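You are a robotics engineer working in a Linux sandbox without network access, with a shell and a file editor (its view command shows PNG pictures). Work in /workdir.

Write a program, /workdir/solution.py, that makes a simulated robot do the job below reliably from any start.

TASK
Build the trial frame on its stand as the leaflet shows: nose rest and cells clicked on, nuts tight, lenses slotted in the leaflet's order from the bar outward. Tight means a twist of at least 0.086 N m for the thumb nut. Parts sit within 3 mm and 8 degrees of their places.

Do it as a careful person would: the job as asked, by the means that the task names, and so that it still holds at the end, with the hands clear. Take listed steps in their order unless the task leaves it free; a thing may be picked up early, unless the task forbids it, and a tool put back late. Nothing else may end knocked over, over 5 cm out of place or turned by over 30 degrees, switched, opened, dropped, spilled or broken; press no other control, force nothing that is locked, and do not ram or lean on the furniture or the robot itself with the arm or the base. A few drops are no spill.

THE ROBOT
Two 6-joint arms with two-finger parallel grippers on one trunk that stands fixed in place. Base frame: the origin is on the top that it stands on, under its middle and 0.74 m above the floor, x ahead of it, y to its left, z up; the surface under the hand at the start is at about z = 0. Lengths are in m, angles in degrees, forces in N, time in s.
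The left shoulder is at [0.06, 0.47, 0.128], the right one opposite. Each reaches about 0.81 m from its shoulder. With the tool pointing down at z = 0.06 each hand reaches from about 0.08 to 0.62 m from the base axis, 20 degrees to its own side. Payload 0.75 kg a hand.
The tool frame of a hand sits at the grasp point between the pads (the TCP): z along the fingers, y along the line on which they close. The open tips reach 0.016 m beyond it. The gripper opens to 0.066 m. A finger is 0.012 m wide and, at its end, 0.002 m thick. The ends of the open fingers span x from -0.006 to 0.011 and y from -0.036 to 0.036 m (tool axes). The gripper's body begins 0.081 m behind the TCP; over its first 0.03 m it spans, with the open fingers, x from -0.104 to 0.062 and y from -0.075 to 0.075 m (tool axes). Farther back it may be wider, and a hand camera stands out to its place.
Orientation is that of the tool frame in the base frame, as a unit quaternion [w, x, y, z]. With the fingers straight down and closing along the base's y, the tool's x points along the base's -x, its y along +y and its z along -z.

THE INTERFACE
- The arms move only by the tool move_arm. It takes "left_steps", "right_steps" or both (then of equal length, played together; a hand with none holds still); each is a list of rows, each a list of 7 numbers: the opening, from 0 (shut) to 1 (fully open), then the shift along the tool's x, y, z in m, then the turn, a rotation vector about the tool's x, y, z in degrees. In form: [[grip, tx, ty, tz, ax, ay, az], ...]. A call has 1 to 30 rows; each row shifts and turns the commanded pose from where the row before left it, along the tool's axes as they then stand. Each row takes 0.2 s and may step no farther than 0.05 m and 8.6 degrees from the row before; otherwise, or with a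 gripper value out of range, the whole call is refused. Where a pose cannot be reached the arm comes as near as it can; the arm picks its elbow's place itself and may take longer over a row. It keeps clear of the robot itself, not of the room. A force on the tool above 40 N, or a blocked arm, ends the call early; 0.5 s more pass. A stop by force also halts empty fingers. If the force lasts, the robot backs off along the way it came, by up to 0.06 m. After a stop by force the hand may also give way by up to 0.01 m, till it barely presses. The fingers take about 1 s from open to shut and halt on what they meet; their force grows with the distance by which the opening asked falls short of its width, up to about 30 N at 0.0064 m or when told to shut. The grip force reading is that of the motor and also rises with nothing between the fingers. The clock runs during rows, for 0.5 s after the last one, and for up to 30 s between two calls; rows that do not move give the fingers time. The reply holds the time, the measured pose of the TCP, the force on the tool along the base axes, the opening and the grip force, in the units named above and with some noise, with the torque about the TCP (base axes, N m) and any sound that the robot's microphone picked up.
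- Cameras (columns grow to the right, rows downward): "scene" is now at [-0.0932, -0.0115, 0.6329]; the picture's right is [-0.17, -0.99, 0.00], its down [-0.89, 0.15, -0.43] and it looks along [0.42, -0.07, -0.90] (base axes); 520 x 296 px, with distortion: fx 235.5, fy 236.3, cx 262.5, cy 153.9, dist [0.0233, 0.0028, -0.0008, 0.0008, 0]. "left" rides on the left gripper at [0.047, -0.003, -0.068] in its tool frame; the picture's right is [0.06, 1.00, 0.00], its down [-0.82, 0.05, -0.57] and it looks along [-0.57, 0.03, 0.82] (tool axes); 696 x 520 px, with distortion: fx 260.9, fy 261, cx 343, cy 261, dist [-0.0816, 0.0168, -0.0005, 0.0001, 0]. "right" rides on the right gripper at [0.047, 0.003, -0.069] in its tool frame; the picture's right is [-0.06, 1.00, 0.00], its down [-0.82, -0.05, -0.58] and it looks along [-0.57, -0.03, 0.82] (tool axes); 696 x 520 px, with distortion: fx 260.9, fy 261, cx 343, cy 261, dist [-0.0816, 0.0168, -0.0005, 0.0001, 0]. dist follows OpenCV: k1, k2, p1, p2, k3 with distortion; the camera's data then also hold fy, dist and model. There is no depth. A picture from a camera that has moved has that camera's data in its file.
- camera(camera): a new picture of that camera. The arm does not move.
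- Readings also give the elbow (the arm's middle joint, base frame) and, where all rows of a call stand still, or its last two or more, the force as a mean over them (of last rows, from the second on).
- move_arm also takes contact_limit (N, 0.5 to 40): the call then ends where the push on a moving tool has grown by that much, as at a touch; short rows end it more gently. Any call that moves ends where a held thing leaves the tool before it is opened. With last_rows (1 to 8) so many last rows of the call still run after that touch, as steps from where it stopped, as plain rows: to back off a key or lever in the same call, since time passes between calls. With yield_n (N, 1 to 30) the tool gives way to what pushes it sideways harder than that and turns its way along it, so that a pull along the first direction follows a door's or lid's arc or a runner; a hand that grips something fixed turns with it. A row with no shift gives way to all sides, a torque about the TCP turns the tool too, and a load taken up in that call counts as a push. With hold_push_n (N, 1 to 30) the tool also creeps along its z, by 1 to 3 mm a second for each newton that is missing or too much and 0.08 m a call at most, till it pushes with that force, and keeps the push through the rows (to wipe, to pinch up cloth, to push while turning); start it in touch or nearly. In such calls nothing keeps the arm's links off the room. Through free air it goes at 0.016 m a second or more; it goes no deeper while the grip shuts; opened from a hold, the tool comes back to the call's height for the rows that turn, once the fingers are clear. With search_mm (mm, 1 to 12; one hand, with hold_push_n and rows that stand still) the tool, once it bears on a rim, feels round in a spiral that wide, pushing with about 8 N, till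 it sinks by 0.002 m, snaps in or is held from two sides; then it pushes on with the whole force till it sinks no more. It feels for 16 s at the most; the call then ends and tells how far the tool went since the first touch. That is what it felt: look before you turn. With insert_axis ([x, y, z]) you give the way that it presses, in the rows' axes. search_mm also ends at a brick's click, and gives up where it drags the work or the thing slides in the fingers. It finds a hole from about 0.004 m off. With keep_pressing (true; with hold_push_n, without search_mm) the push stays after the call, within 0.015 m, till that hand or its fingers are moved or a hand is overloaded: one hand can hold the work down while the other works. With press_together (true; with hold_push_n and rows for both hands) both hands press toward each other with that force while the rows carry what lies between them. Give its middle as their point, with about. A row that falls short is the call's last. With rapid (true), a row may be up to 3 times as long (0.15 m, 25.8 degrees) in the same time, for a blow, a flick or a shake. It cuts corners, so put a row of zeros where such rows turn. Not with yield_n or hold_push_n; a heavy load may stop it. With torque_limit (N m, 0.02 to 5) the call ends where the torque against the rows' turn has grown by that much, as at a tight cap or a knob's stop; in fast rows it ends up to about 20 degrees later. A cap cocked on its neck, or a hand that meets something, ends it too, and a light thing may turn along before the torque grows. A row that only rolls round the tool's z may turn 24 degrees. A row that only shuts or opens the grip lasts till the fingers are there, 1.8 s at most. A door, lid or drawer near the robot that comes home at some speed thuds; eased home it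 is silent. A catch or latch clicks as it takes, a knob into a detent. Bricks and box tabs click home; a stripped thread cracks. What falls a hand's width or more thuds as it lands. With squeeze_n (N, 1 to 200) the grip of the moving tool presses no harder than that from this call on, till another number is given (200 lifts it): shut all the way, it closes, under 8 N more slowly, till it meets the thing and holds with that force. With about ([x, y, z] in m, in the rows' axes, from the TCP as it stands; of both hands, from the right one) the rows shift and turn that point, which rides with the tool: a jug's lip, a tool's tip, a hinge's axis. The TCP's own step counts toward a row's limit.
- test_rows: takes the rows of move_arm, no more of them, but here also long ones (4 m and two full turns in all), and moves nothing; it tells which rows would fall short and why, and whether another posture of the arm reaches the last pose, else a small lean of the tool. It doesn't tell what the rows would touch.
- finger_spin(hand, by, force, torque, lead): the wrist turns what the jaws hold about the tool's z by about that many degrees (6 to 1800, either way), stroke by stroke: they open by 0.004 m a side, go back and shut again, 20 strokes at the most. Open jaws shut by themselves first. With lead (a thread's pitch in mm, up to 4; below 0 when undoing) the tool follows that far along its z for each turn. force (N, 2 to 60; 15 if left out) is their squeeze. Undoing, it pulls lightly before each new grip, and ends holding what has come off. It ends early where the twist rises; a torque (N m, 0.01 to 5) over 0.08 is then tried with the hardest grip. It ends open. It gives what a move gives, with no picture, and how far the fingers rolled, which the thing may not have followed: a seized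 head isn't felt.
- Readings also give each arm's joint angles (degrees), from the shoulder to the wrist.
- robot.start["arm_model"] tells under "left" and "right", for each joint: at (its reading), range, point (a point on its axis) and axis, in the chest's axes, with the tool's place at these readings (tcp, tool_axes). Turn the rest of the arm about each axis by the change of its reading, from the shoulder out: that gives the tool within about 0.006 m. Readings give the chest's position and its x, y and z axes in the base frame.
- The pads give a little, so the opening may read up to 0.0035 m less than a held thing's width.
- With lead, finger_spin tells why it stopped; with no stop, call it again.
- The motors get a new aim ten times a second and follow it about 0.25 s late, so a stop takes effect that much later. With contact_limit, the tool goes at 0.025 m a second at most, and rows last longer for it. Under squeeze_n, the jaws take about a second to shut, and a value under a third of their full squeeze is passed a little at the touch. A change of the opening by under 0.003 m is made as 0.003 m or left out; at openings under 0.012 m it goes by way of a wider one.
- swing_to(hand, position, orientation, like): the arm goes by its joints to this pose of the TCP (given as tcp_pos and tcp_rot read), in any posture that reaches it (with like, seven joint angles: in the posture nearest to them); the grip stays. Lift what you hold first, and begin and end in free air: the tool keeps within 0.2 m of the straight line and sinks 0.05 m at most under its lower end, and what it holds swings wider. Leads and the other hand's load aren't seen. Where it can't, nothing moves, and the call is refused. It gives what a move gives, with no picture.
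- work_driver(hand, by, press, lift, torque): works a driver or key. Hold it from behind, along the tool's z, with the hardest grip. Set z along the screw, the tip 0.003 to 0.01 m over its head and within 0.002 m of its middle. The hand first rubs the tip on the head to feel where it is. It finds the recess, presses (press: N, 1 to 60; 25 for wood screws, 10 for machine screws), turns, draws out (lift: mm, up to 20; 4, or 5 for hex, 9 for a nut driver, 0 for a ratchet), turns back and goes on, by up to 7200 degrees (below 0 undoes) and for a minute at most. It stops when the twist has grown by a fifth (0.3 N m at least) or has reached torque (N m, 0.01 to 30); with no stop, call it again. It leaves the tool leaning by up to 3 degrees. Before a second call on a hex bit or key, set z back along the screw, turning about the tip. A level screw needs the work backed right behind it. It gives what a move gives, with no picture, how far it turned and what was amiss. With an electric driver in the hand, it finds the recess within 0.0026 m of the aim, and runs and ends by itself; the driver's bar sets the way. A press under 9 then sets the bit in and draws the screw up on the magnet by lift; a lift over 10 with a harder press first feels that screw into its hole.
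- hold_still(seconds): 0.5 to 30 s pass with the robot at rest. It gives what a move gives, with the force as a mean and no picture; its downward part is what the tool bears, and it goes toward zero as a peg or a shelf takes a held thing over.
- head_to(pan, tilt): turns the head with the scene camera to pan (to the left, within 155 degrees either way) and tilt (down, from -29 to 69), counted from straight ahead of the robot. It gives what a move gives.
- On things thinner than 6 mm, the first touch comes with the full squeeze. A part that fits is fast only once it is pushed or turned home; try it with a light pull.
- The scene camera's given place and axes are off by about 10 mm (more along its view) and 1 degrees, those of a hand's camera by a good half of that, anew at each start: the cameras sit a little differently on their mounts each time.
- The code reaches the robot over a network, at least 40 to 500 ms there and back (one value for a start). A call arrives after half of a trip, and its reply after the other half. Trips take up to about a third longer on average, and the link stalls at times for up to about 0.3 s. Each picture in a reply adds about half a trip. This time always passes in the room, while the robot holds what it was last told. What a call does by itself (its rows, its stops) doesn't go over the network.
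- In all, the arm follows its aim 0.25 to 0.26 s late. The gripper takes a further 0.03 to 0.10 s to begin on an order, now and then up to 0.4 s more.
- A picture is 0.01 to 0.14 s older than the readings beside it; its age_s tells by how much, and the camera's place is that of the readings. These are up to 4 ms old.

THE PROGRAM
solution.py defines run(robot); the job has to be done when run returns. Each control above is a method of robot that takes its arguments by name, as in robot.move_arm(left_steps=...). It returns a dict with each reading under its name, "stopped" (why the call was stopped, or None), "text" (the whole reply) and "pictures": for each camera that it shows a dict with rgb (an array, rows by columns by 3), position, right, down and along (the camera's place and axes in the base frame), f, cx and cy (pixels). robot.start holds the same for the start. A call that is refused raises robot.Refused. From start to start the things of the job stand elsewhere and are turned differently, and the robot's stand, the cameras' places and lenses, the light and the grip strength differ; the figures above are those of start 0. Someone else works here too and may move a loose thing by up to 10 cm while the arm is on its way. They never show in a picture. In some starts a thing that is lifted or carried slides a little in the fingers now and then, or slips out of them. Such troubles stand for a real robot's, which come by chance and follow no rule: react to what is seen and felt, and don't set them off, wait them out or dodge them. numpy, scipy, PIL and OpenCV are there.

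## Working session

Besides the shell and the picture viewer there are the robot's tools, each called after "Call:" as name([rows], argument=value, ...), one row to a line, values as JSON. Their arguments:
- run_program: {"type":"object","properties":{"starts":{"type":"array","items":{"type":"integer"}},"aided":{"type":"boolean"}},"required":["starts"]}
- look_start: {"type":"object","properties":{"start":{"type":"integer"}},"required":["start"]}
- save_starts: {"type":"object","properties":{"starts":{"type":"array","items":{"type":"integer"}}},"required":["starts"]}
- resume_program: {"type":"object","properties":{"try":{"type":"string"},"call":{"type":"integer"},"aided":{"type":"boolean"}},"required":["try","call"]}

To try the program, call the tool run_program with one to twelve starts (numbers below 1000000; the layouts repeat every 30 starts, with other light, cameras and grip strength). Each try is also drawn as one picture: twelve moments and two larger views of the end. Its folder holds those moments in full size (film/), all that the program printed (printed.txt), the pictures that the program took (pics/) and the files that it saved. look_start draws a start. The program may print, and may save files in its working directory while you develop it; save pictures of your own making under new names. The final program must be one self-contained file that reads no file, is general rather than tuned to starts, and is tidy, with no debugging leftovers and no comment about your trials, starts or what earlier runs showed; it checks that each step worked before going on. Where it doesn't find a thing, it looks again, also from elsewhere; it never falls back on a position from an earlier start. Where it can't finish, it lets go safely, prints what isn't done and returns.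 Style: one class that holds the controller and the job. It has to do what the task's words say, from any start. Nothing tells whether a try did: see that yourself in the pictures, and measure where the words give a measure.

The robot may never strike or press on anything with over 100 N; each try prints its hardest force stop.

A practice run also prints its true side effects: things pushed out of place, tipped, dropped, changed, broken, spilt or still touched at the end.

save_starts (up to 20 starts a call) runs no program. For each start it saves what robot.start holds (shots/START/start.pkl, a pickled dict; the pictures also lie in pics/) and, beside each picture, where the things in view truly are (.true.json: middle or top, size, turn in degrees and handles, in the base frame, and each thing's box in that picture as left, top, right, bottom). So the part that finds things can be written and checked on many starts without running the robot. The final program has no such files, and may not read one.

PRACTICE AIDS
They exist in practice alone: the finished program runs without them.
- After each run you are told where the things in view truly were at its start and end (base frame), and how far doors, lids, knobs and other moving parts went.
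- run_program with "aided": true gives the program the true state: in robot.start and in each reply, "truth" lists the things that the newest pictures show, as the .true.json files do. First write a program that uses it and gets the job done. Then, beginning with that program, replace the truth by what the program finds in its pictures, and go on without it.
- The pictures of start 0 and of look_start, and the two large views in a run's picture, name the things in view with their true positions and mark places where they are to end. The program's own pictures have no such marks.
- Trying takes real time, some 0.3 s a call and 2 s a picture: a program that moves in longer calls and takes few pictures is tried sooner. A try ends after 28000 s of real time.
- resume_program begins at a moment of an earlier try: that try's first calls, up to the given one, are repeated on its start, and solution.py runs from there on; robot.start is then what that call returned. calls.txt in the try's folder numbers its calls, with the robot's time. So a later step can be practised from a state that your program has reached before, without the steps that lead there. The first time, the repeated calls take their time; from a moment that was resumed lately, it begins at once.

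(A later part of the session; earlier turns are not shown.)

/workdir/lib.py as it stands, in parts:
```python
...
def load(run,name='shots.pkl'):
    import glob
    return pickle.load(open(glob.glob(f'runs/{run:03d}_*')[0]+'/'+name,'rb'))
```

```bash
cd /workdir && cat src/h_travel.py src/i_find.py src/j_plan.py
```

```text
    # -- Getting about ---------------------------------------------------------------------------

    def extent(self, arm):
        """Points that span a hand and its load, in the tool's frame."""
        points = hand_hull(max(arm.opening, 66 * arm.grip))
        return np.vstack([points, carry(arm.load.local, arm.load.shape.hull)]) if arm.load else points

    def balls(self, arm, q):
        balls = arm_balls(arm.name, q, arm.errors)
        if arm.load:
            hull = arm.load.shape.hull
            points = carry(links(arm.name, q, arm.errors)[-1] @ arm.load.local, hull[::1 + len(hull) // 12])
            balls = np.vstack([balls, np.c_[points, np.full(len(points), 10)]])
        return balls

    def room_gap(self, balls):
        """How far balls are from the leaflet and the head's mast."""
        local = carry(inv(self.leaflet @ turn_y(LEAFLET_LEAN)), balls[:, :3])
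        nearest = np.clip(local, (0, -LEAFLET_HALF, 0), (150, LEAFLET_HALF, LEAFLET_HEIGHT))
        return min((np.linalg.norm(local - nearest, axis=1) - balls[:, 3]).min(), ball_gap(balls, MAST_BALLS))

    def rise(self, arm, q):
        """The joint path on which a hand goes straight up from q till it is above all that is on the bench."""
        tool = links(arm.name, q, arm.errors)[-1]
        need = CEILING - carry(tool, self.extent(arm))[:, 2].min()
        heights = np.linspace(0, need, 2 + int(need / 10))[1:] if need > 0 else []
        return [q] + [self.posture(arm, lifted(tool, z)) for z in heights]

    def crossing(self, arm, start, end, tuck, swing):
        """A joint path that stays above the bench; on the way the arm is tucked in and swung out by some degrees."""
        path, extent = [], self.extent(arm)
        for share in np.linspace(0, 1, 2 + int((np.abs(end - start).max() + 2 * max(tuck, swing)) / 3)):
            along = ramp(share, 0.2, 0.8) if swing else share
            away = ramp(min(share, 1 - share), 0, 0.2) if swing else math.sin(math.pi * share)
            q = np.clip(start + along * (end - start) + away * np.array([-swing, -tuck, 0.7 * tuck, 0, 0, 0]), LOWEST, HIGHEST)
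            while carry(links(arm.name, q, arm.errors)[-1], extent)[:, 2].min() < CEILING - 5 and q[1] > LOWEST[1]:
                q[1] -= 0.5
            path.append(q)
        return path

    def route(self, arm, q):
        """A path to q that is clear of the room and the other arm, or None."""
        up, down = self.rise(arm, arm.q), self.rise(arm, q)[::-1]
        other = self.balls(self.other(arm), self.other(arm).q)

        def gaps(path):
            return np.array([(self.room_gap(b), ball_gap(b, other)) for b in (self.balls(arm, p) for p in path)])

        least = np.minimum((20, 25), gaps([up[-1], down[0]]).min(0) - 3)
        if gaps(down)[:, 1].min() < 15:
            return None
        for tuck, swing in (0, 0), (12, 0), (25, 0), (45, 0), (0, 15), (15, 15), (30, 30), (30, 60):
            across = self.crossing(arm, up[-1], down[0], tuck, swing)
            if np.all(gaps(across) > least):
                return up + across + down
        return None

    def check(self, arm, stopped):
        if stopped:
            raise Setback(f'the {arm.name} arm was stopped: {stopped}')

    def follow(self, arm, path, pace=32.0):
        self.check(arm, self.move(arm, path, pace))

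    def get_free(self, arm):
        """If an arm's commanded pose is in doubt, take it up into free air and set that anew."""
        if not arm.sure:
            arm.aim = arm.q if arm.aim is None else arm.aim
            path = self.rise(arm, arm.q)
            if len(path) > 1:
                self.move(arm, path, 20, learn=False)
            self.anchor(arm)

    def travel(self, arm, q, beside=False):
        """Take an arm to a posture over the top of things; the other arm makes way if it has to."""
        self.get_free(arm)
        other, path = self.other(arm), self.route(arm, q)
        crowded = path is None or ball_gap(self.balls(arm, q), self.balls(other, other.q)) < 90
        if crowded and not beside and np.abs(other.q - PARKED)[:5].max() > 5:
            self.park(other)
            path = self.route(arm, q)
        if path is None:
            raise Setback(f'the {arm.name} arm has no clear way')
        self.follow(arm, path)

    def park(self, arm):
        parked = np.r_[PARKED[:5], np.clip(arm.q[5], -90, 90)]
        self.get_free(arm)
        self.follow(arm, self.route(arm, parked) or self.rise(arm, arm.q) + [parked])

    def viewpoint(self, arm, target, distance, tilts=(0, 12, 24, 36), headings=range(-180, 180, 30), near=None):
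        """The handiest posture from which an arm's camera sees a point, with a cost; None if there is none."""
        found, near = [], arm.q if near is None else near
        for tilt, heading in itertools.product(tilts, headings):
            axes = rot((0, 0, heading)) @ rot((0, 9 - tilt, 0)) @ DOWN
            tool, sight = pose(target - axes @ (distance * SIGHT + arm.mount[:3, 3]), axes), axes @ SIGHT
            too_low = max(0, CEILING - 15 - carry(tool, self.extent(arm))[:, 2].min())
            q = joints_for(arm.name, pose(too_low * sight / sight[2]) @ tool, arm.errors)
            if slack(q) > 3:
                found.append((3 * abs(tilt - tilts[0]) + 0.3 * np.abs(q - near).sum(), tilt, heading, q))
        for cost, _, _, q in sorted(found):
            if self.room_gap(self.balls(arm, q)) > 20:
                return cost, q
        return None

    # -- Finding the parts -----------------------------------------------------------------------

    def track(self, view, thing, spread):
        """Follow a part in a new view, where it was or within a spread of that; tells whether it shows."""
        near = self.fit(view, thing)
        far = self.fit(view, thing, 20, spread=spread) if merit(near) < 0.7 else near
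        if merit(near) > max(PLAIN, merit(far) - 0.08) and self.accept(view, thing, near, 25):
            return True
        if merit(far) < PLAIN + 0.05 or far.count < 1.5 * thing.shape.radius:
            return False
        self.loosen(thing, spread)
        return self.accept(view, thing, far)

    def look(self, arm, *things):
        """Take a picture and follow in it the plates, the hand's load and some parts; view.seen tells which show."""
        view = self.snap(arm)
        view.seen = self.track_plates(view)
        for thing in dict.fromkeys((arm.load, *things)):
            if thing in self.parts and thing.state != 'unseen' and self.track(view, thing, LEEWAY[thing.state]):
                view.seen.append(thing)
        return view

    def look_at(self, target, distance, things=(), arms=None, **angles):
        """Look at a point with the handiest empty hand; gives None where none can."""
        target, options = np.array(target, float), []
        for arm in arms or [arm for arm in self.arms if arm.load is None]:
            found = self.viewpoint(arm, target, distance, **angles)
            if found:
                options.append((found[0] - 0.3 * SIDE[arm.name] * target[1], arm.name, arm, found[1]))
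        if not options:
            return None
        arm, q = min(options)[2:]
        if arm.load is None:
            arm.grip = 1.0
        self.travel(arm, q)
        return self.look(arm, *things)

    def look_around(self, target, distance, count):
        """Views of a point from several sides."""
        views, anchors, headings = [], [], list(range(-180, 180, 30))
        while len(views) < count:
            view = self.look_at(target, distance, tilts=(24, 12, 36, 0), headings=headings)
            if view is None:
                break
            views.append(view)
            plate = next((thing for thing in view.seen if thing in self.plates), None)
            anchors.append((plate, inv(self.place_of(plate)) @ view.pose))
            tool = self.place_of(view.arm)
            headings = [h for h in headings if abs(wrap(h + 90 - yaw_of(tool[:, 1:]))) > 70]
        for view, (plate, local) in zip(views, anchors):
            view.pose = self.place_of(plate) @ local
        return views

    def lay(self, thing, place):
        """Take a part to lie loose at about a place, and to go along with the plate that it is on."""
        middle = carry(place, thing.shape.middle)
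        under = [plate for plate in self.plates if plate.state != 'unseen'
                 and np.all(np.abs(carry(inv(self.place_of(plate)), middle)[:2]) < PLATES[plate.name][1])]
        self.put(thing, under[0] if under else None, place, 'loose')
        self.loosen(thing, (1.5, 1.5, 0.7, 2, 2, 3))

    def lose(self, thing):
        """Note that a part is not where it was."""
        if thing.state != 'unseen':
            thing.last_seen = carry(self.place_of(thing), thing.shape.middle)
            self.put(thing, None, self.place_of(thing), 'unseen')
        thing.examined = thing.done = False
        for arm in self.arms:
            if arm.load is thing:
                arm.load = None

    def search(self, things, middle, half):
        """Look over a square of the bench for parts: first on their holders, then lying loose."""
        views = self.look_around((*middle, 15), 1.6 * half, 3)
        if not views:
            return
        fits = [(thing, self.best_fit(views, thing, [home], (1.5, 1.5, 0.5, 2, 3, 2)))
                for thing in things for home in self.homes_of(thing)]
        for thing, fit in sorted((f for f in fits if f[1]), key=lambda f: -merit(f[1])):
            if thing.state == 'unseen' and merit(fit) > PLAIN + 0.05 and self.vacant(thing, fit.place, 3):
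                self.lay(thing, fit.place)
                thing.examined = True
        for thing in things:
            if thing.state == 'unseen':
                fit = self.sweep_for(views, thing, middle - half, middle + half)
                if fit and merit(fit) > PLAIN:
                    self.lay(thing, fit.place)

    def goal_of(self, thing):
        """The pose in the room at which a part belongs. A side arm lies level, however the bar rolls in its pockets."""
        goal = self.place_of(thing.base) @ thing.goal
        if thing.kind == 'side arm':
            return pose(carry(goal, 8 * EZ) - 8 * EZ, self.place_of(self.stand)[:3, :3])
        return goal

    def misfit(self, thing, place):
        """By how much a part at a place is off its seat: the shift of its middle, and its turn."""
        off = inv(self.goal_of(thing) @ pose(thing.shape.middle)) @ place @ pose(thing.shape.middle)
        return off[:3, 3], np.linalg.norm(rotvec(off) * SEATS[thing.kind].heed)

    def in_seat(self, thing, place):
        """Whether a part at a place is on its seat, if not yet quite down."""
        if thing.base.state == 'unseen':
            return False
        shift, turn = self.misfit(thing, place)
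        return turn < 10 and np.linalg.norm(shift[:2]) < 3.3 and -4 < shift[2] < SEATS[thing.kind].entry - 2

    def take_place(self, thing, place):
        """Take a part to be where it has been seen."""
        if self.in_seat(thing, place):
            self.put(thing, thing.base, place, 'placed')
            self.loosen(thing, SEATS[thing.kind].play)
        else:
            self.lay(thing, place)
        thing.examined = True
        thing.done = thing.state == 'placed' and thing.kind not in FASTENED and self.seated(thing)

    def examine(self, thing):
        """Look closely at a part from several sides and settle how it lies."""
        views = self.look_around(carry(self.place_of(thing), thing.shape.middle), 110 + 1.3 * thing.shape.radius, 3)
        place = self.place_of(thing)
        middle = carry(place, thing.shape.middle)[:2]
        if not views:
            fits = []
        elif thing.state == 'placed':
            shifts = itertools.product((0,), (0, -7, 7), (0, 7))
            fits = [self.fit_in(views, thing, place @ pose(shift), LEEWAY['placed']) for shift in shifts]
        else:
            fits = [self.best_fit(views, thing, [place], (3, 3, 2, 7, 7, 8)),
                    self.sweep_for(views, thing, middle - 30, middle + 30)]
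        fit = max((fit for fit in fits if fit), key=merit, default=None)
        if fit is None or merit(fit) < PLAIN:
            self.lose(thing)
            thing.blanks.append(middle)
        else:
            self.take_place(thing, fit.place)

    def find(self, thing):
        """Search for a part where it was last seen and then all over the bench."""
        spots = [(self.place_of(plate)[:2, 3], 170) for plate in self.plates]
        spots += [(np.array((x, y)), 150) for x in (150, 380) for y in (0, 240, -240)]
        near = self.homes_of(thing)[0][:2, 3] if thing.last_seen is None else thing.last_seen[:2]
        thing.blanks = []
        for middle, half in [(near, 130)] + sorted(spots, key=lambda spot: np.linalg.norm(spot[0] - near)):
            self.search([thing], middle, half)
            if thing.state != 'unseen' and not thing.examined:
                self.examine(thing)
            if thing.state != 'unseen':
                return
        raise Setback(f'the {thing.name} is nowhere to be seen')

    def survey(self):
        """Look over the bench from high up till the stand and both boards have shown."""
        for x, y in (310, -200), (310, 200), (310, 0), (220, -260), (220, 260), (400, -100), (400, 100), (180, 0):
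            if all(plate.examined for plate in self.plates) and all(arm.examined for arm in self.arms):
                return
            view = self.look_at((x, y, 0), 400, arms=[arm for arm in self.arms if not arm.examined], headings=(0,))
            if view:
                view.seen += self.find_plates(view, [p for p in self.plates if not p.examined and p not in view.seen])
                for node in view.seen + [view.arm] * bool(view.seen):
                    node.examined = True
        for plate in self.plates:
            if not plate.examined:
                raise Setback(f'the {plate.name} is nowhere to be seen')

    def get_bearings(self):
        """Calibrate the cameras, then find the stand, the boards, the leaflet and the parts."""
        for arm in self.arms:
            for attempt in range(3):
                if self.calibrate(arm, None if attempt else self.robot.start['pictures'][arm.name]).support > 0.4:
                    break
                self.anchor(arm)
                self.set_grip(arm, 40 - 20 * attempt)
        self.survey()
        for arm in self.arms:
            side = SIDE[arm.name]
            view = self.look_at((540, 60 * side, 100), 400, arms=[arm], tilts=(50,), headings=(-20 * side,))
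            leaflet = view and leaflet_pose(view)
            if leaflet is not None:
                self.leaflet = leaflet
                break
        for board, half in (self.parts_board, 180), (self.lens_board, 150):
            kept = [part for part in self.parts if HOMES[part.kind][0] == board.name]
            self.search(kept, self.place_of(board)[:2, 3], half)

    # -- Planning how to hold a part -------------------------------------------------------------

    def obstacles(self, thing, middle):
        """Points on the other things near a spot."""
        points = np.vstack([carry(self.place_of(other), other.shape.cloud) for other in self.things
                            if other is not thing and other.state not in ('unseen', 'held')])
        return points[np.linalg.norm(points - middle, axis=1) < 260]

    def headroom(self, tool, opening):
        """How far a hand stays above the bench and the plates; the palm is given 6 mm more room."""
        hull = carry(tool, hand_hull(opening))
        floor = np.zeros(len(hull))
        for plate in self.plates:
            over = np.abs(carry(inv(self.place_of(plate)), hull)[:, :2]) < PLATES[plate.name][1]
            floor[over.all(1)] = PLATE_TOP
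        return (hull[:, 2] - floor - 6 * (np.arange(len(hull)) < len(PALM.hull))).min()

    def clearance(self, points, tool, narrow, wide):
        """How far a hand stays from some points and from what is under it while it opens from narrow to wide."""
        return min(self.headroom(tool, wide) + 1.2, hand_clearance(carry(inv(tool), points), narrow, wide))

    def posture_cost(self, arm, tools, opening):
        """What it costs to have the tool at some poses, nearness to the joints' limits and to the room counted."""
        postures = [joints_for(arm.name, tool, arm.errors) for tool in tools]
        leeway = min(map(slack, postures))
        if leeway < 0 or np.abs(postures[-1] - postures[0]).max() > 70:
            return math.inf
        balls = arm_balls(arm.name, postures[0], arm.errors)
        free = self.room_gap(balls)
        if -25 < free < 15:
            cloud = np.pad(carry(tools[0], hand_cloud(opening)), ((0, 0), (0, 1)), constant_values=8)
            free = max(free, min(15, self.room_gap(np.vstack([balls[:-len(HAND_BALLS)], cloud]))))
        return math.inf if free < 0 else max(0, 12 - leeway) ** 2 / 5 + max(0, 25 - free) ** 2 / 12

    def way_down(self, arm, tool, width, points, rooms, height):
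        """The cost of bringing a hand straight down to a pose and how wide to open it there; None if it cannot."""
        lean = angle_between(tool[:3, 2], -EZ)
        cost = math.inf if lean > 66 else self.posture_cost(arm, [tool, lifted(tool, height)], width + rooms[-1])
        ways = []
        for room in rooms if cost < math.inf else ():
            wide, clear = min(66, width + room), math.inf
            for z in (0, 7, 16, 30, 50):
                clear = min(clear, self.clearance(points, lifted(tool, z), width, wide))
                if clear < 0.2:
                    break
            else:
                tight = 5 * max(0, 4 - clear) + 50 * max(0, 1.4 - clear) + (rooms[0] - room) / 2
                ways.append((cost + lean ** 2 / 100 + tight, wide))
            if clear > 2.5:
                break
        return min(ways, default=None)

    def ways_to_pick(self, thing):
        """For each hold (arm, grasp) with which a part can be picked up: its cost and that step."""
        place, ways = self.place_of(thing), {}
        points, own = self.obstacles(thing, place[:3, 3]), carry(place, thing.shape.cloud)
        for arm, grasp, turn in itertools.product(self.arms, grasps_of(thing.model, thing.kind), turns_of(thing.kind)):
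            tool = place @ turn @ grasp.tool
            way = abs(tool[2, 1]) < 0.5 and self.way_down(arm, tool, grasp.width, points, (24, 14, 8), 12)
            if way and all(hand_clearance(carry(inv(lifted(tool, z)), own), way[1], way[1]) > 1 for z in (5, 12, 22)):
                cost = way[0] + grasp.cost + 40 * abs(tool[2, 1]) + 40 * thing.failed.count((arm, grasp))
                if cost < ways.get((arm, grasp), (math.inf,))[0]:
                    ways[arm, grasp] = cost, functools.partial(self.pick, arm, thing, grasp, turn, way[1])
        return ways

    def way_to_fit(self, thing, points, hold):
        """The cost of fitting a part with a hold, and that step; None if it cannot be."""
        (arm, grasp), seat, ways = hold, SEATS[thing.kind], []
        for turn, drop in itertools.product(turns_of(thing.kind), range(seat.drop + 1)):
            tool = self.goal_of(thing) @ lifted(turn, drop) @ grasp.tool
            way = self.way_down(arm, tool, grasp.width, points, (14, 6), seat.entry - drop + 12)
            if way:
                ways.append((way[0] + 8 * drop, functools.partial(self.insert, arm, thing, lifted(turn, drop), way[1])))
        return min(ways, key=lambda way: way[0], default=None)

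    def stance(self, thing, spot, key, width, upright):
        """The best arm and pose, in the frame of a part's seat, to put a point of an empty hand on a spot."""
        seat = self.goal_of(thing) @ pose(self.rises(thing).max() * EZ)
        at = carry(seat, spot)
        points, ways = self.obstacles(thing, at), []
        for arm, lean, heading in itertools.product(self.arms, (0, 2, 4, 7, 10, 15, 22), range(0, 360, 20)):
            tool = leaning(arm.name, pose(at, rot((0, 0, heading)) @ DOWN) @ pose(-key), at, lean)
            way = self.way_down(arm, tool, width, points, (10 * bool(width),), 8)
            if way:
                cost = way[0] + upright * lean + np.abs(joints_for(arm.name, tool, arm.errors) - arm.q).sum() / 30
                ways.append((cost, len(ways), arm, inv(seat) @ tool))
        if not ways:
            raise Setback(f'no hand gets at the {thing.name}')
        return min(ways)[2:]

    def meeting(self, thing, giver, taker):
        """A pose of a part in free air at which two holds can have it at once, with its cost; None if there is none."""
        left, right = (dict((giver, taker))[arm].tool[:3, 2] for arm in self.arms)
        across = unit(right - left)
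        ahead = unit(np.cross(across, 0.01 * giver[1].tool[:3, 0] - left - right))
        axes = np.c_[ahead, across, np.cross(ahead, across)]
        found = []
        for roll, pitch, yaw in itertools.product((0, -20, 20, -40, 40), (0, -30, 30, -60, 60), (0, -30, 30)):
            place = pose(MEETING, rot((0, 0, yaw)) @ rot((roll, 0, 0)) @ rot((0, pitch, 0)) @ axes.T) @ pose(-thing.shape.middle)
            cost = (abs(roll) + abs(pitch) + abs(yaw)) / 10
            for arm, grasp in giver, taker:
                tools = [place @ grasp.tool @ pose((0, 0, -back)) for back in (0, STAND_OFF)]
                low = carry(tools[0], hand_hull(66))[:, 2].min() < CEILING
                cost += math.inf if low or cost == math.inf else self.posture_cost(arm, tools, 66)
            found.append((cost, len(found), place))
            if cost < 5:
                break
        cost, _, place = min(found)
        return None if cost == math.inf else (cost, place)

    def bare_spots(self, thing):
        """Spots of the bench with nothing near, the roomiest first."""
        points = self.obstacles(thing, np.array([230, 0, 0]))[::9, :2]
        spots = level_grid(np.arange(150, 420, 15.0), np.arange(-150, 151, 15.0), 0).reshape(-1, 3)
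        room = np.linalg.norm(spots[:, None, :2] - points, axis=2).min(1)
        for plate in self.plates:
            room[np.all(np.abs(carry(inv(self.place_of(plate)), spots)[:, :2]) < PLATES[plate.name][1], 1)] = 0
        room[np.hypot(spots[:, 0] - 230, spots[:, 1]) > 200] = 0
        best = np.argsort(np.abs(spots[:, 1]) / 8 + np.abs(spots[:, 0] - 220) / 8 - np.minimum(room, thing.shape.radius + 60))
        return [spots[k] for k in best if room[k] > thing.shape.radius + 15][:40:8]

    def ways_to_pass(self, thing):
        """A function that gives the cost of going from one hold of a part to another, and that step."""
        spots = [(spot, self.obstacles(thing, spot)) for spot in self.bare_spots(thing)]

        @functools.cache
        def on_bench(arm, grasp, rest, spot, yaw):
            place = turn_z(yaw, spots[spot][0]) @ rests_for(thing.model, thing.kind, grasp)[rest]
            way = self.way_down(arm, place @ grasp.tool, grasp.width, spots[spot][1], (14,), 12)
            return way[0] if way else math.inf, place

        def way_to_pass(giver, taker):
            apart = 0 if giver[0] is taker[0] else hands_apart(giver[1], taker[1])
            found = apart > 1.5 and self.meeting(thing, giver, taker)
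            ways = []
            if found:
                cost = PASSING + found[0] + 1.5 * (8 - apart) ** 2 + 40 * thing.failed.count(taker)
                ways.append((cost, functools.partial(self.hand_over, thing, taker[1], found[1])))
            rests = set.intersection(*(set(rests_for(thing.model, thing.kind, grasp)) for _, grasp in (giver, taker)))
            for where in itertools.product(rests, range(len(spots)), range(0, 360, 30)):
                cost, place = on_bench(*giver, *where)
                if cost < math.inf and (cost := cost + on_bench(*taker, *where)[0]) < math.inf:
                    ways.append((PASSING + 15 + cost, functools.partial(self.lay_down, giver[0], thing, place)))
                    if cost < 60:
                        break
            return min(ways, key=lambda way: way[0], default=None)

        return way_to_pass

    def plan(self, thing):
        """The first step of the cheapest way to get a part to its place, from hold to hold; None if there is none."""
        points = self.obstacles(thing, self.goal_of(thing)[:3, 3])
        if thing.state == 'held':
            hold = thing.parent, Node(tool=inv(thing.local), width=thing.width, cost=0)
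            way = self.way_to_fit(thing, points, hold)
            if way:
                return way[1]
            starts = {hold: (0, None)}
        else:
            starts = self.ways_to_pick(thing)
        holds = list(itertools.product(self.arms, grasps_of(thing.model, thing.kind)))
        ends = {hold: way[0] for hold in holds if (way := self.way_to_fit(thing, points, hold))}
        way_to_pass, queue, reached, order = self.ways_to_pass(thing), [], set(), itertools.count()
        detour = 1.5 * PASSING + min(ends.values(), default=math.inf)

        def enqueue(cost, hold, step, giver=None):
            """With a giver, the cost of passing from that hold is still to be added."""
            guess = cost + PASSING * bool(giver) + min(ends.get(hold, math.inf), detour)
            heapq.heappush(queue, (guess, next(order), cost, hold, step, giver))

        for hold, (cost, step) in starts.items():
            enqueue(cost, hold, step)
        while queue and ends:
            _, _, cost, hold, step, giver = heapq.heappop(queue)
            if hold in reached:
                continue
            if giver:
                if way := way_to_pass(giver, hold):
                    enqueue(cost + way[0], hold, step or way[1])
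            elif ends.get(hold, math.inf) <= detour:
                return step
            else:
                reached.add(hold)
                for taker in holds:
                    enqueue(cost + taker[1].cost, taker, step, hold)
        return None
```

```bash
cd /workdir && cat x_log.py x_exp.py c.sh lg.sh build.sh; cat tr.py; ls runs | tail -30
```

```text
import pickle,os,io,time,traceback,re
np.set_printoptions(precision=1,suppress=True,linewidth=190)
class _P(pickle.Pickler):
    def persistent_id(s,o):
        for k,v in SHAPES.items():
            if o is v: return k
        if isinstance(o,SimpleNamespace) and (hasattr(o,'slope_x') or hasattr(o,'planes')): return 'none'
    def reducer_override(s,o):
        return (SimpleNamespace,(),o.__dict__) if isinstance(o,Node) else NotImplemented
class _U(pickle.Unpickler):
    def persistent_load(s,k): return SHAPES.get(k)
    def find_class(s,m,n): return Node if n in('Node','SimpleNamespace') else super().find_class(m,n)
_SKIP=('robot','logf','shot','now','truth','txt','ncall','depth')
def _dump(B):
    f=io.BytesIO(); _P(f).dump({k:v for k,v in B.__dict__.items() if k not in _SKIP and not callable(v)}); return f.getvalue()
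def _s(x):
    if isinstance(x,Node): return x.name if hasattr(x,'name') else f'grasp{carry(x.tool,BITE)}z{x.tool[:3,2]}y{x.tool[:3,1]}'
    if isinstance(x,np.ndarray): return str(twist(x) if x.shape==(4,4) else x)
    if isinstance(x,float): return f'{x:.2f}'
    if isinstance(x,(list,tuple)): return '['+','.join(map(_s,x))+']'
    return '' if callable(x) or isinstance(x,SimpleNamespace) else str(x)
class Logged(FrameBuilder):
    def __init__(s,robot,state=None):
        s.logf=open('log.pkl','wb'); s.txt=open('log.txt','w'); s.shot=s.now=s.ncall=s.depth=0; s.truth=robot.start.get('truth')
        if state is None: super().__init__(robot)
        else: s.__dict__.update(_U(io.BytesIO(state)).load()); s.robot=robot; s.take_readings(robot.start)
    def note(s,*a): s.txt.write(f'{s.now:6.0f} c{s.ncall} '+' '*s.depth+' '.join(map(_s,a))+'\n'); s.txt.flush()
    def take_readings(s,reply):
        s.now=reply['time']; return super().take_readings(reply)
    def call(s,control,**kw):
        s.ncall+=1; r=super().call(control,**kw)
        extra=[l for l in r.get('text','').split('\n') if l.strip() and not re.match(r'(time|left_|right_|chest|head pan|(left|right) joints allow)',l)]
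        if extra or r['stopped']: s.note('  >',control,r['stopped'],' | '.join(extra)[:500])
        return r
    def snap(s,arm,picture=None):
        given=picture is not None
        if not given:
            s.ncall+=1; r=s.robot.camera(camera=arm.name); picture=r['pictures'][arm.name]; s.truth=r.get('truth')
        p={k:v for k,v in picture.items() if k!='rgb'}
        p['png']=cv2.imencode('.png',np.uint8(picture['rgb']))[1] if given else None
        s.shot+=not given
        cov=s.cov; s.cov=np.float32(cov); state=_dump(s); s.cov=cov
        pickle.dump(dict(state=state,picture=p,arm=arm.name,truth=s.truth,time=s.now,shot=s.shot,where=[f.name for f in traceback.extract_stack()[-9:-1] if f.name not in('w','look')]),s.logf); s.logf.flush()
        s.merits=[]
        return super().snap(arm,picture)
    def fit(s,view,thing,*a,**k):
        f=super().fit(view,thing,*a,**k); s.merits.append((thing,f)); return f
    def look(s,arm,*things):
        was={t:inv(s.place_of(arm))@s.place_of(t) for t in s.things if t.state!='unseen'}
        v=super().look(arm,*things); out=[]
        for t in dict.fromkeys(t for t,f in s.merits):
            F=[f for u,f in s.merits if u is t]; d=''
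            if t in was and t in v.seen: g=gap(inv(s.place_of(arm))@s.place_of(t)@pose(t.shape.middle),was[t]@pose(t.shape.middle)); d=f' d{np.linalg.norm(g[:3]):.1f}/{np.linalg.norm(g[3:]):.1f}'
            out.append(('' if t in v.seen else '!')+t.name+' '+','.join(f'{merit(f)*100:.0f}' for f in F[:2])+(f'+{len(F)-2}' if len(F)>2 else '')+f' n{F[0].count}'+d)
        s.merits=[]; s.note(f'#{s.shot}',arm.name[0].upper(),'; '.join(out)); return v
    def aside(s,*a):
        r=super().aside(*a); s.note('aside',np.linalg.norm(r,axis=1)); return r
    def plan(s,thing):
        t=time.process_time()
        r=super().plan(thing); s.note('PLAN',thing.name,f'{time.process_time()-t:.1f}s'); return r
    def best_fit(s,views,thing,places,spread):
        f=super().best_fit(views,thing,places,spread)
        if f and (len(places)>1 or merit(f)>0.3): s.note('best',thing.name,len(places),float(merit(f)),carry(f.place,thing.shape.middle),'up',f.place[2,:3])
        return f
    def take_hold(s,arm,*a):
        try: super().take_hold(arm,*a)
        finally: s.note('opening',float(arm.opening))
    def advance(s,thing):
        os.makedirs('states',exist_ok=True); open(f'states/{s.ncall}.pkl','wb').write(_dump(s))
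        if s.now>LIMIT: raise TimeoutError
        try: super().advance(thing)
        except Setback as e:
            if SKIP and ('no way' in str(e) or thing.steps>=SKIP) and thing.kind!='bar':
                s.note('SKIPPED',thing.name,e); s.recover()
                for a in s.arms:
                    if a.load: s.set_aside(a)
                for t in s.parts:
                    if t is thing or t.base is thing or (thing.kind=='side arm' and t.name==thing.name.replace('side arm','nut')): t.done=t.examined=True
            else: raise
def _wrap(name):
    def w(s,*a,**k):
        s.note(name.upper(),*a); s.depth+=1
        try: return getattr(FrameBuilder,name)(s,*a,**k)
        finally: s.depth-=1
    setattr(Logged,name,w)
for _n in 'pick insert hand_over lay_down examine find search recover park lose tighten push_home check_all survey set_aside review_load'.split():
    if hasattr(FrameBuilder,_n): _wrap(_n)
LIMIT,SKIP=1e9,0
def run(robot):
    state=open(RESUME,'rb').read() if 'RESUME' in globals() else None
    B=Logged(robot,state)
    try:
        if 'experiment' in globals(): experiment(B)
        elif state is None: B.build()
        else: B.work()
    except Exception: B.note(traceback.format_exc()[-600:])
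    B.note('END')

LIMIT,SKIP=2000,14
_gb=Logged.get_bearings
def get_bearings(B):
    _gb(B); open('scene.pkl','wb').write(_dump(B))
Logged.get_bearings=get_bearings
#!/bin/bash
# c.sh run start from to [width]: very compact log
W=${5:-140} ./lg.sh $1 $2 $3 $4 | grep -vE "PLAN|RECOVER|PARK" | sed -E 's/stand [0-9,]+ n[0-9]+ d[0-4]\.[0-9.\/]+; ?//; s/^c[0-9]+ +(lower|press|aside)/\1/; s/\[0\. 0\. 0\. 0\. 0\. 0\.\] //; s/ -?0\. ?\]/]/g' | awk '/^(lower|press|aside)/{printf "%s; ",$0; next} {print}'
#!/bin/bash
# lg.sh run start [from call] [to call]: compact log
sed -E 's/(left|right) joints allow a turn[^|]*\|? ?//; s/(lens|parts) board [0-9,+]+ n[0-9]+ d[0-9]\.[0-9]\/0\.[0-9];? ?//g; s/ +/ /g' runs/$(printf %03d $1)_start$2/log.txt | grep -vE '> move_arm None *$' | awk -v a=${3:-0} -v b=${4:-99999} '{c=substr($2,2)+0} ($2!~/^c[0-9]/)||(c>=a&&c<=b)' | cut -d' ' -f3- | cut -c1-${W:-260}
#!/bin/bash
# build.sh [extra dev files]: concatenates the sources into solution.py
cd /workdir; cat src/[a-z]_*.py "$@" > solution.py; python -c "import ast;ast.parse(open('solution.py').read())"; wc -l solution.py
# tr.py run start [shot from] [shot to]: changes of the true poses of the frame's parts relative to the stand
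exec(open('dev.py').read()); import re
SH={'bridge bar':'bar','lens cell':'cell','thumb nut':'nut','nose rest':'rest','side arm':'arm','minus sphere lens':'red','plus sphere lens':'black','minus cylinder lens':'yellow','plus cylinder lens':'blue','filter lens':'green','prism lens':'white'}
run,s=int(sys.argv[1]),int(sys.argv[2]); a,b=[int(x) for x in sys.argv[3:5]] or (0,999); only=os.environ.get('K','').split(',')
L=open(folder(run,s)+'/log.txt').read(); calls={int(k):int(c) for c,k in re.findall(r'c(\d+) +#(\d+)',L)}; last={}; S=None
for e in entries(run,s):
    T=e['truth'] or []; o=[]
    for t in T:
        if t['name']=='trial frame stand':
            S=turn_z(t['yaw'],np.array(t['centre'])*(1000,1000,0)); v=(*S[:2,3].round().astype(int).tolist(),t['yaw'])
            if 'S' not in last or np.abs(np.subtract(v,last['S'])).max()>1: o.append(f'STAND{v}'.replace(' ','')); last['S']=v
    for t in T if S is not None else []:
        if t['name'] in SH and (only==[''] or SH[t['name']] in only):
            p=carry(inv(S),np.array(t['centre'])*1000)
            if abs(p[0])<95 and abs(p[1])<90 and p[2]<105:
                k=SH[t['name']]+('LR'[int(p[0]>0)] if SH[t['name']] in('cell','nut','arm') else ''); v=(*p.round().astype(int).tolist(),round(wrap(t['yaw']-yaw_of(S))),t['tilt'])
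                if k not in last or np.abs(np.subtract(v,last[k])).max()>1: o.append(f'{k}({v[0]},{v[1]},{v[2]} y{v[3]} t{v[4]})'); last[k]=v
    if o and a<=e['shot']<=b: print(f"#{e['shot']} c{calls.get(e['shot'],'')} {[w for w in e['where'] if w not in('advance','work','build','run','see','see_seat','look_at','approach','come_down_on','look_around')][-1:]}".replace("'",''),' '.join(o))
017_start4
017_start6
017_start9
018_start16
018_start2
018_start24
019_start10
019_start106
019_start11
019_start13
019_start136
019_start14
019_start166
019_start46
019_start5
019_start7
019_start76
019_start8
020_start15
020_start17
020_start18
020_start22
020_start23
020_start25
020_start27
020_start28
020_start29
020_start30
020_start42
020_start56
```

```bash
cd /workdir && for s in 18 27 56; do echo == $s; grep -E "final|END" runs/020_start$s/log.txt | cut -c1-110 | awk '{$2="";print}'; done; for s in 15 17 18 22 23 25 27 28 29 56 30 42; do echo "$s: $(tail -1 runs/020_start$s/log.txt | cut -c1-40) SB $(grep -c SETBACK runs/020_start$s/log.txt)"; done
```

```text
== 18
1753  final bar 0.64 789 [-0.4 0.5 1.2] 0.10
1753  final nose rest 0.65 432 [-0.3 0.2 -0.8] 0.77
1753  final left cell 0.52 672 [-0.3 0.1 -1. ] 0.34
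1753  final right cell 0.54 560 [-0.2 0.1 -0.7] 0.35
1753  final left side arm 0.71 496 [-0.4 -0.4 -0.4] 0.68
1753  final right side arm 0.54 514 [-0.4 -0.1 -0.2] 4.51
1753  final left nut 0.57 153 [-0.6 -0.2 0.1] 1.34
1753  final right nut 0.60 147 [-0.3 -0.3 0.5] 1.04
1753  final red lens 0.25 180 [-1.9 2.9 3.8] 5.61
1753  final black lens 0.33 185 [-3. 3.5 3.2] 8.56
1753  final yellow lens 0.59 204 [-2.6 -0.4 0.1] 7.12
1753  final blue lens 0.56 197 [-1.8 1.3 0.4] 7.49
1753  final green lens 0.52 287 [ 0.9 0. -0.4] 8.14
1753  final white lens 0.53 251 [-2. 0.2 0.1] 4.99
1760  END
== 27
1682  final bar 0.51 758 [-0.2 0.5 1. ] 0.15
1682  final nose rest 0.61 411 [-0. 0.2 -0.6] 0.37
1682  final left cell 0.43 647 [ 0. -0.1 -0.3] 0.55
1682  final right cell 0.48 754 [ 0.2 -0.1 -0.4] 0.59
1682  final left side arm 0.47 480 [ 0.3 -0.3 0.2] 3.25
1682  final right side arm 0.62 330 [ 0.7 0. -0.1] 0.79
1682  final left nut 0.54 143 [-0. -0.1 0.8] 3.16
1682  final right nut 0.59 156 [0.1 0.2 0.7] 1.73
1682  final red lens 0.49 153 [-2.6 0.3 0.1] 6.33
1682  final black lens 0.36 150 [ 2.3 2.9 -0.3] 3.60
1682  final yellow lens 0.53 188 [-1.8 0.4 0.3] 5.70
1682  final blue lens 0.52 220 [-1.3 -0.1 -0. ] 7.47
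1682  final green lens 0.50 260 [-2. -0.1 0.3] 4.65
1682  final white lens 0.53 273 [-1. 0.1 0.1] 3.54
1688  END
== 56
1476  final bar 0.58 684 [0.6 0.5 0.7] 0.24
1476  final nose rest 0.58 378 [ 0. 0.3 -0.8] 1.35
1476  final left cell 0.49 817 [-0.1 -0. -0.8] 0.99
1476  final right cell 0.51 789 [ 0.1 0.3 -1.3] 0.85
1476  final left side arm 0.65 380 [-0. -0.1 0.2] 0.41
1476  final right side arm 0.69 348 [ 0.7 -0.3 -0.6] 1.54
1476  final left nut 0.63 131 [ 0.6 -0.2 0.7] 3.07
1476  final right nut 0.65 137 [ 0.2 0.1 -0.2] 1.82
1476  final red lens 0.58 258 [-1.3 -0.7 -0.1] 8.63
1476  final black lens 0.49 251 [-2.2 -0.4 -0.3] 4.95
1476  final yellow lens 0.47 312 [-1.9 -0.5 -0.2] 7.50
1476  final blue lens 0.56 269 [-1.8 -0.4 -0.1] 7.47
1476  final green lens 0.48 340 [-1.8 -0.1 0.1] 7.74
1476  final white lens 0.56 313 [-0.9 0.4 0.5] 2.32
1483  END
15:    976 c701 END SB 29
17:    367 c215 END SB 1
18:   1760 c1145 END SB 15
22:   1551 c1208 END SB 7
23:   1559 c1036 END SB 9
25:   1940 c1464 END SB 41
27:   1688 c1007 END SB 7
28:   2030 c1229 END SB 20
29:   1179 c836 END SB 19
56:   1483 c931 END SB 15
30:    992 c613 END SB 10
42:   1330 c714 END SB 13
```

```bash
cd /workdir && cat runs/020_start*/log.txt | grep SETBACK | sed -E 's/.*SETBACK //; s/left |right //g; s/(red|black|yellow|blue|green|white) lens/lens/' | sort | uniq -c | sort -rn | cut -c1-150
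```

```text
     27 the bar does not go home
     26 the arm was stopped: stopped in row 6 (hand): the held thing the tool; the commanded pose is now the measured one
     18 no hand gets at the bar
     17 the nut does not show
     12 the bar is not as it was
     10 the nut does not go in
      8 the arm was stopped: stopped in row 15 (hand): the held thing the tool; the commanded pose is now the measured one
      7 the arm was stopped: stopped in row 7 (hand): the held thing the tool; the commanded pose is now the measured one
      6 the side arm does not show
      6 the bar does not go in
      5 the arm was stopped: stopped in row 8 (hand): the held thing the tool; the commanded pose is now the measured one
      5 the arm was stopped: stopped in row 14 (hand): the held thing the tool; the commanded pose is now the measured one
      4 the side arm does not go in
      4 the lens does not show
      4 the cell does not go in
      3 the nose rest does not go in
      3 the lens is not between the fingers as it should be
      3 the hand does not come into line
      3 the arm was stopped: stopped in row 13 (hand): the held thing the tool; the commanded pose is now the measured one
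      2 the lens does not go in
      2 the cell does not show
      2 the arm was stopped: stopped in row 5 (hand): the held thing the tool; the commanded pose is now the measured one
      2 the arm was stopped: stopped in row 11 (hand): the held thing the tool; the commanded pose is now the measured one
      2 the arm was stopped: stopped in row 10 (hand): the held thing the tool; the commanded pose is now the measured one
      1 the stand does not show
      1 the side arm does not go home
      1 the lens has moved
      1 the arm was stopped: stopped in row 9 (hand): the held thing the tool; the commanded pose is now the measured one
      1 the arm was stopped: stopped in row 12 (hand): the held thing the tool; the commanded pose is now the measured one
```

```bash
cd /workdir && for s in 18 27 56; do echo == $s; K=red,black,yellow,blue,green,white python tr.py 20 $s | tail -12 | cut -c1-200; done; ls runs/020_start56; cat runs/020_start56/*.txt | head -0
```

```text
== 18
#158 c927 [insert] red(-31,-47,78 y1 t2)
#159 c939 [check_fit] red(-33,-42,51 y0 t4)
#164 c964 [insert] black(34,-43,82 y-1 t4)
#165 c975 [check_fit] black(30,-41,51 y0 t8)
#170 c993 [insert] yellow(-31,-53,77 y0 t2)
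#171 c1024 [check_fit] red(-33,-41,51 y1 t7) yellow(-34,-49,51 y0 t4)
#176 c1044 [insert] blue(32,-51,81 y0 t2)
#177 c1056 [check_fit] blue(30,-48,51 y0 t4)
#182 c1075 [insert] green(-30,-56,77 y0 t1)
#183 c1099 [check_fit] red(-35,-43,51 y1 t8) yellow(-34,-50,51 y0 t7) green(-30,-57,51 y1 t8)
#188 c1117 [insert] white(32,-58,82 y0 t2)
#189 c1136 [check_fit] blue(29,-48,51 y1 t7) white(30,-56,51 y0 t5)
== 27
#147 c819 [insert] red(-31,-45,80 y0 t2)
#148 c830 [check_fit] red(-34,-43,51 y0 t5)
#153 c852 [insert] black(31,-46,82 y2 t0)
#154 c867 [check_fit] black(34,-41,51 y1 t3)
#159 c887 [insert] yellow(-32,-53,79 y0 t1)
#160 c904 [check_fit] STAND(350,-16,-162.0) red(-34,-43,51 y0 t8) yellow(-34,-49,51 y0 t5)
#165 c924 [insert] blue(33,-53,83 y2 t1)
#166 c936 [check_fit] black(34,-42,51 y1 t5) blue(30,-50,51 y1 t8)
#171 c956 [insert] green(-32,-62,87 y0 t1)
#172 c967 [check_fit] green(-33,-57,51 y0 t4)
#177 c987 [insert] white(33,-60,80 y1 t1)
#178 c998 [check_fit] white(31,-56,51 y0 t3)
== 56
#135 c747 [insert] red(-30,-46,85 y0 t1)
#136 c760 [check_fit] STAND(308,7,-5.0) red(-35,-41,51 y0 t5)
#141 c778 [insert] black(32,-44,85 y0 t1)
#142 c791 [check_fit] STAND(309,11,-4.0) red(-33,-42,51 y0 t6) black(32,-42,51 y-1 t2)
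#147 c810 [insert] yellow(-32,-51,84 y0 t2)
#148 c823 [check_fit] STAND(310,13,-4.0) red(-34,-42,51 y0 t8) yellow(-34,-48,51 y0 t5)
#153 c841 [insert] blue(31,-51,82 y1 t2)
#154 c859 [check_fit] black(31,-42,51 y0 t4) blue(29,-49,51 y0 t8)
#159 c878 [insert] green(-32,-59,83 y1 t2)
#160 c892 [check_fit] yellow(-34,-49,51 y0 t8) green(-34,-56,51 y0 t8)
#165 c910 [insert] white(34,-60,83 y1 t0)
#166 c923 [check_fit] black(30,-42,51 y0 t6) white(31,-56,51 y0 t2)
calls.txt
film
film.png
log.pkl
log.txt
pics
printed.txt
scene.pkl
solution.py
states
```

```bash
cd /workdir && cat v.py; ls runs/020_start56/film; python - <<'E'
import json,glob
for f in sorted(glob.glob('shots/0/pics/*scene*.true.json')):
    for t in json.load(open(f)) if isinstance(json.load(open(f)),list) else json.load(open(f)).get('things',[]):
        print({k:v for k,v in t.items() if k not in('box',)})
E
```

```text
# v.py run start shots... : pictures with the models after replaying the look; prints the truth of things on the stand
exec(open('dev.py').read())
run,s=int(sys.argv[1]),int(sys.argv[2]); E={e['shot']:e for e in entries(run,s)}; ims=[]
TN={'bridge bar':'bar','lens cell':'cell','thumb nut':'nut','nose rest':'nose rest','side arm':'side arm','minus sphere lens':'red lens','plus sphere lens':'black lens','minus cylinder lens':'yellow lens','plus cylinder lens':'blue lens','filter lens':'green lens','prism lens':'white lens'}
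Z=float(os.environ.get('Z',1.3)); box_=[int(x) for x in os.environ.get('BOX','150,20,550,330').split(',')]
for a in sys.argv[3:]:
    e=E[int(a.rstrip('r'))]; B,arm=restore(e); p=pic(e); v=B.snap(arm,p)
    if a[-1]!='r':
        B.track_plates(v)
        for t in B.parts:
            if t.state in('held','placed'): B.track(v,t,LEEWAY[t.state])
    items=[] if a[-1]=='r' else [(t.shape,B.place_of(t),B.sight(v,t,B.place_of(t))[1]) for t in B.things if t.state!='unseen' and B.in_view(v,t)>0 and (t in B.parts or os.environ.get('P'))]
    im=draw(p['rgb'],v,items,Z,flip=False); x0,y0,x1,y1=[int(k*Z) for k in box_]; im=np.ascontiguousarray(im[y0:y1,x0:x1][::-1,::-1]); cv2.putText(im,a,(3,14),0,0.5,(255,0,255),1); ims.append(im)
    T=e['truth'] or []; S=[t for t in T if t['name']=='trial frame stand']
    if S and os.environ.get('T','1')=='1':
        S=turn_z(S[0]['yaw'],np.array(S[0]['centre'])*(1000,1000,0)); o=[]
        for t in T:
            if t['name'] in TN:
                c=carry(inv(S),np.array(t['centre'])*1000)
                if abs(c[0])<100 and abs(c[1])<90: o.append(f"{TN[t['name']]} {(c-SHAPES[TN[t['name']]].middle-(0,-30,76)).round().astype(int)} y{wrap(t['yaw']-yaw_of(S)):.0f} t{t['tilt']}")
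        print(a,'; '.join(o))
tile(ims,width=int(os.environ.get('WIDTH',1600)))
00_0s.png
01_53s.png
02_106s.png
03_158s.png
04_244s.png
05_346s.png
06_528s.png
07_723s.png
08_894s.png
09_1050s.png
10_1297s.png
11_1483s.png
{'name': 'trial frame stand', 'centre': [0.295, 0.013, 0.041], 'size': [0.184, 0.16, 0.082], 'yaw': 15.0, 'tilt': 0, 'foot_top_z': [0.0, 0.082]}
{'name': 'bridge bar', 'centre': [0.382, -0.227, 0.032], 'size': [0.156, 0.01, 0.023], 'yaw': -91.0, 'tilt': 0, 'foot_top_z': [0.02, 0.043]}
{'name': 'side arm', 'centre': [0.325, 0.34, 0.033], 'size': [0.013, 0.14, 0.039], 'yaw': -88.0, 'tilt': 0, 'foot_top_z': [0.014, 0.053]}
{'name': 'side arm', 'centre': [0.326, 0.302, 0.033], 'size': [0.013, 0.14, 0.039], 'yaw': -88.0, 'tilt': 0, 'foot_top_z': [0.014, 0.053]}
{'name': 'minus sphere lens', 'centre': [0.312, -0.224, 0.038], 'size': [0.038, 0.003, 0.06], 'yaw': -91.0, 'tilt': 4, 'foot_top_z': [0.007, 0.069]}
{'name': 'plus sphere lens', 'centre': [0.253, -0.16, 0.038], 'size': [0.038, 0.003, 0.06], 'yaw': -91.0, 'tilt': 4, 'foot_top_z': [0.007, 0.069]}
{'name': 'minus cylinder lens', 'centre': [0.25, -0.284, 0.038], 'size': [0.038, 0.003, 0.06], 'yaw': -91.0, 'tilt': 4, 'foot_top_z': [0.007, 0.069]}
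{'name': 'plus cylinder lens', 'centre': [0.313, -0.162, 0.038], 'size': [0.038, 0.003, 0.06], 'yaw': -91.0, 'tilt': 4, 'foot_top_z': [0.007, 0.069]}
{'name': 'filter lens', 'centre': [0.252, -0.222, 0.038], 'size': [0.038, 0.003, 0.06], 'yaw': -91.0, 'tilt': 4, 'foot_top_z': [0.007, 0.069]}
{'name': 'prism lens', 'centre': [0.31, -0.286, 0.038], 'size': [0.038, 0.003, 0.06], 'yaw': -91.0, 'tilt': 4, 'foot_top_z': [0.007, 0.069]}
{'name': 'nose rest', 'centre': [0.23, 0.168, 0.012], 'size': [0.022, 0.028, 0.053], 'yaw': 170.0, 'tilt': 105, 'foot_top_z': [-0.006, 0.029]}
{'name': 'lens cell', 'centre': [0.397, 0.207, 0.042], 'size': [0.047, 0.04, 0.064], 'yaw': -88.0, 'tilt': 1, 'foot_top_z': [0.01, 0.074]}
{'name': 'thumb nut', 'centre': [0.24, 0.238, 0.014], 'size': [0.016, 0.016, 0.012], 'yaw': -47.0, 'tilt': 0, 'foot_top_z': [0.008, 0.02]}
{'name': 'lens cell', 'centre': [0.304, 0.175, 0.028], 'size': [0.047, 0.04, 0.064], 'yaw': -19.0, 'tilt': 90, 'foot_top_z': [0.008, 0.048]}
{'name': 'thumb nut', 'centre': [0.386, 0.257, 0.014], 'size': [0.016, 0.016, 0.012], 'yaw': -19.0, 'tilt': 0, 'foot_top_z': [0.008, 0.02]}
{'name': 'trial lens board', 'centre': [0.32, -0.226, 0.012], 'size': [0.2, 0.2, 0.024], 'yaw': -91.0, 'tilt': 0, 'foot_top_z': [0.0, 0.024]}
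```

```bash
cd /workdir && T=0 python v.py 20 56 167r 168r 169r; python -c "
from PIL import Image; print(Image.open('my/a.png').size)"
```

```text
(1572, 407)
```

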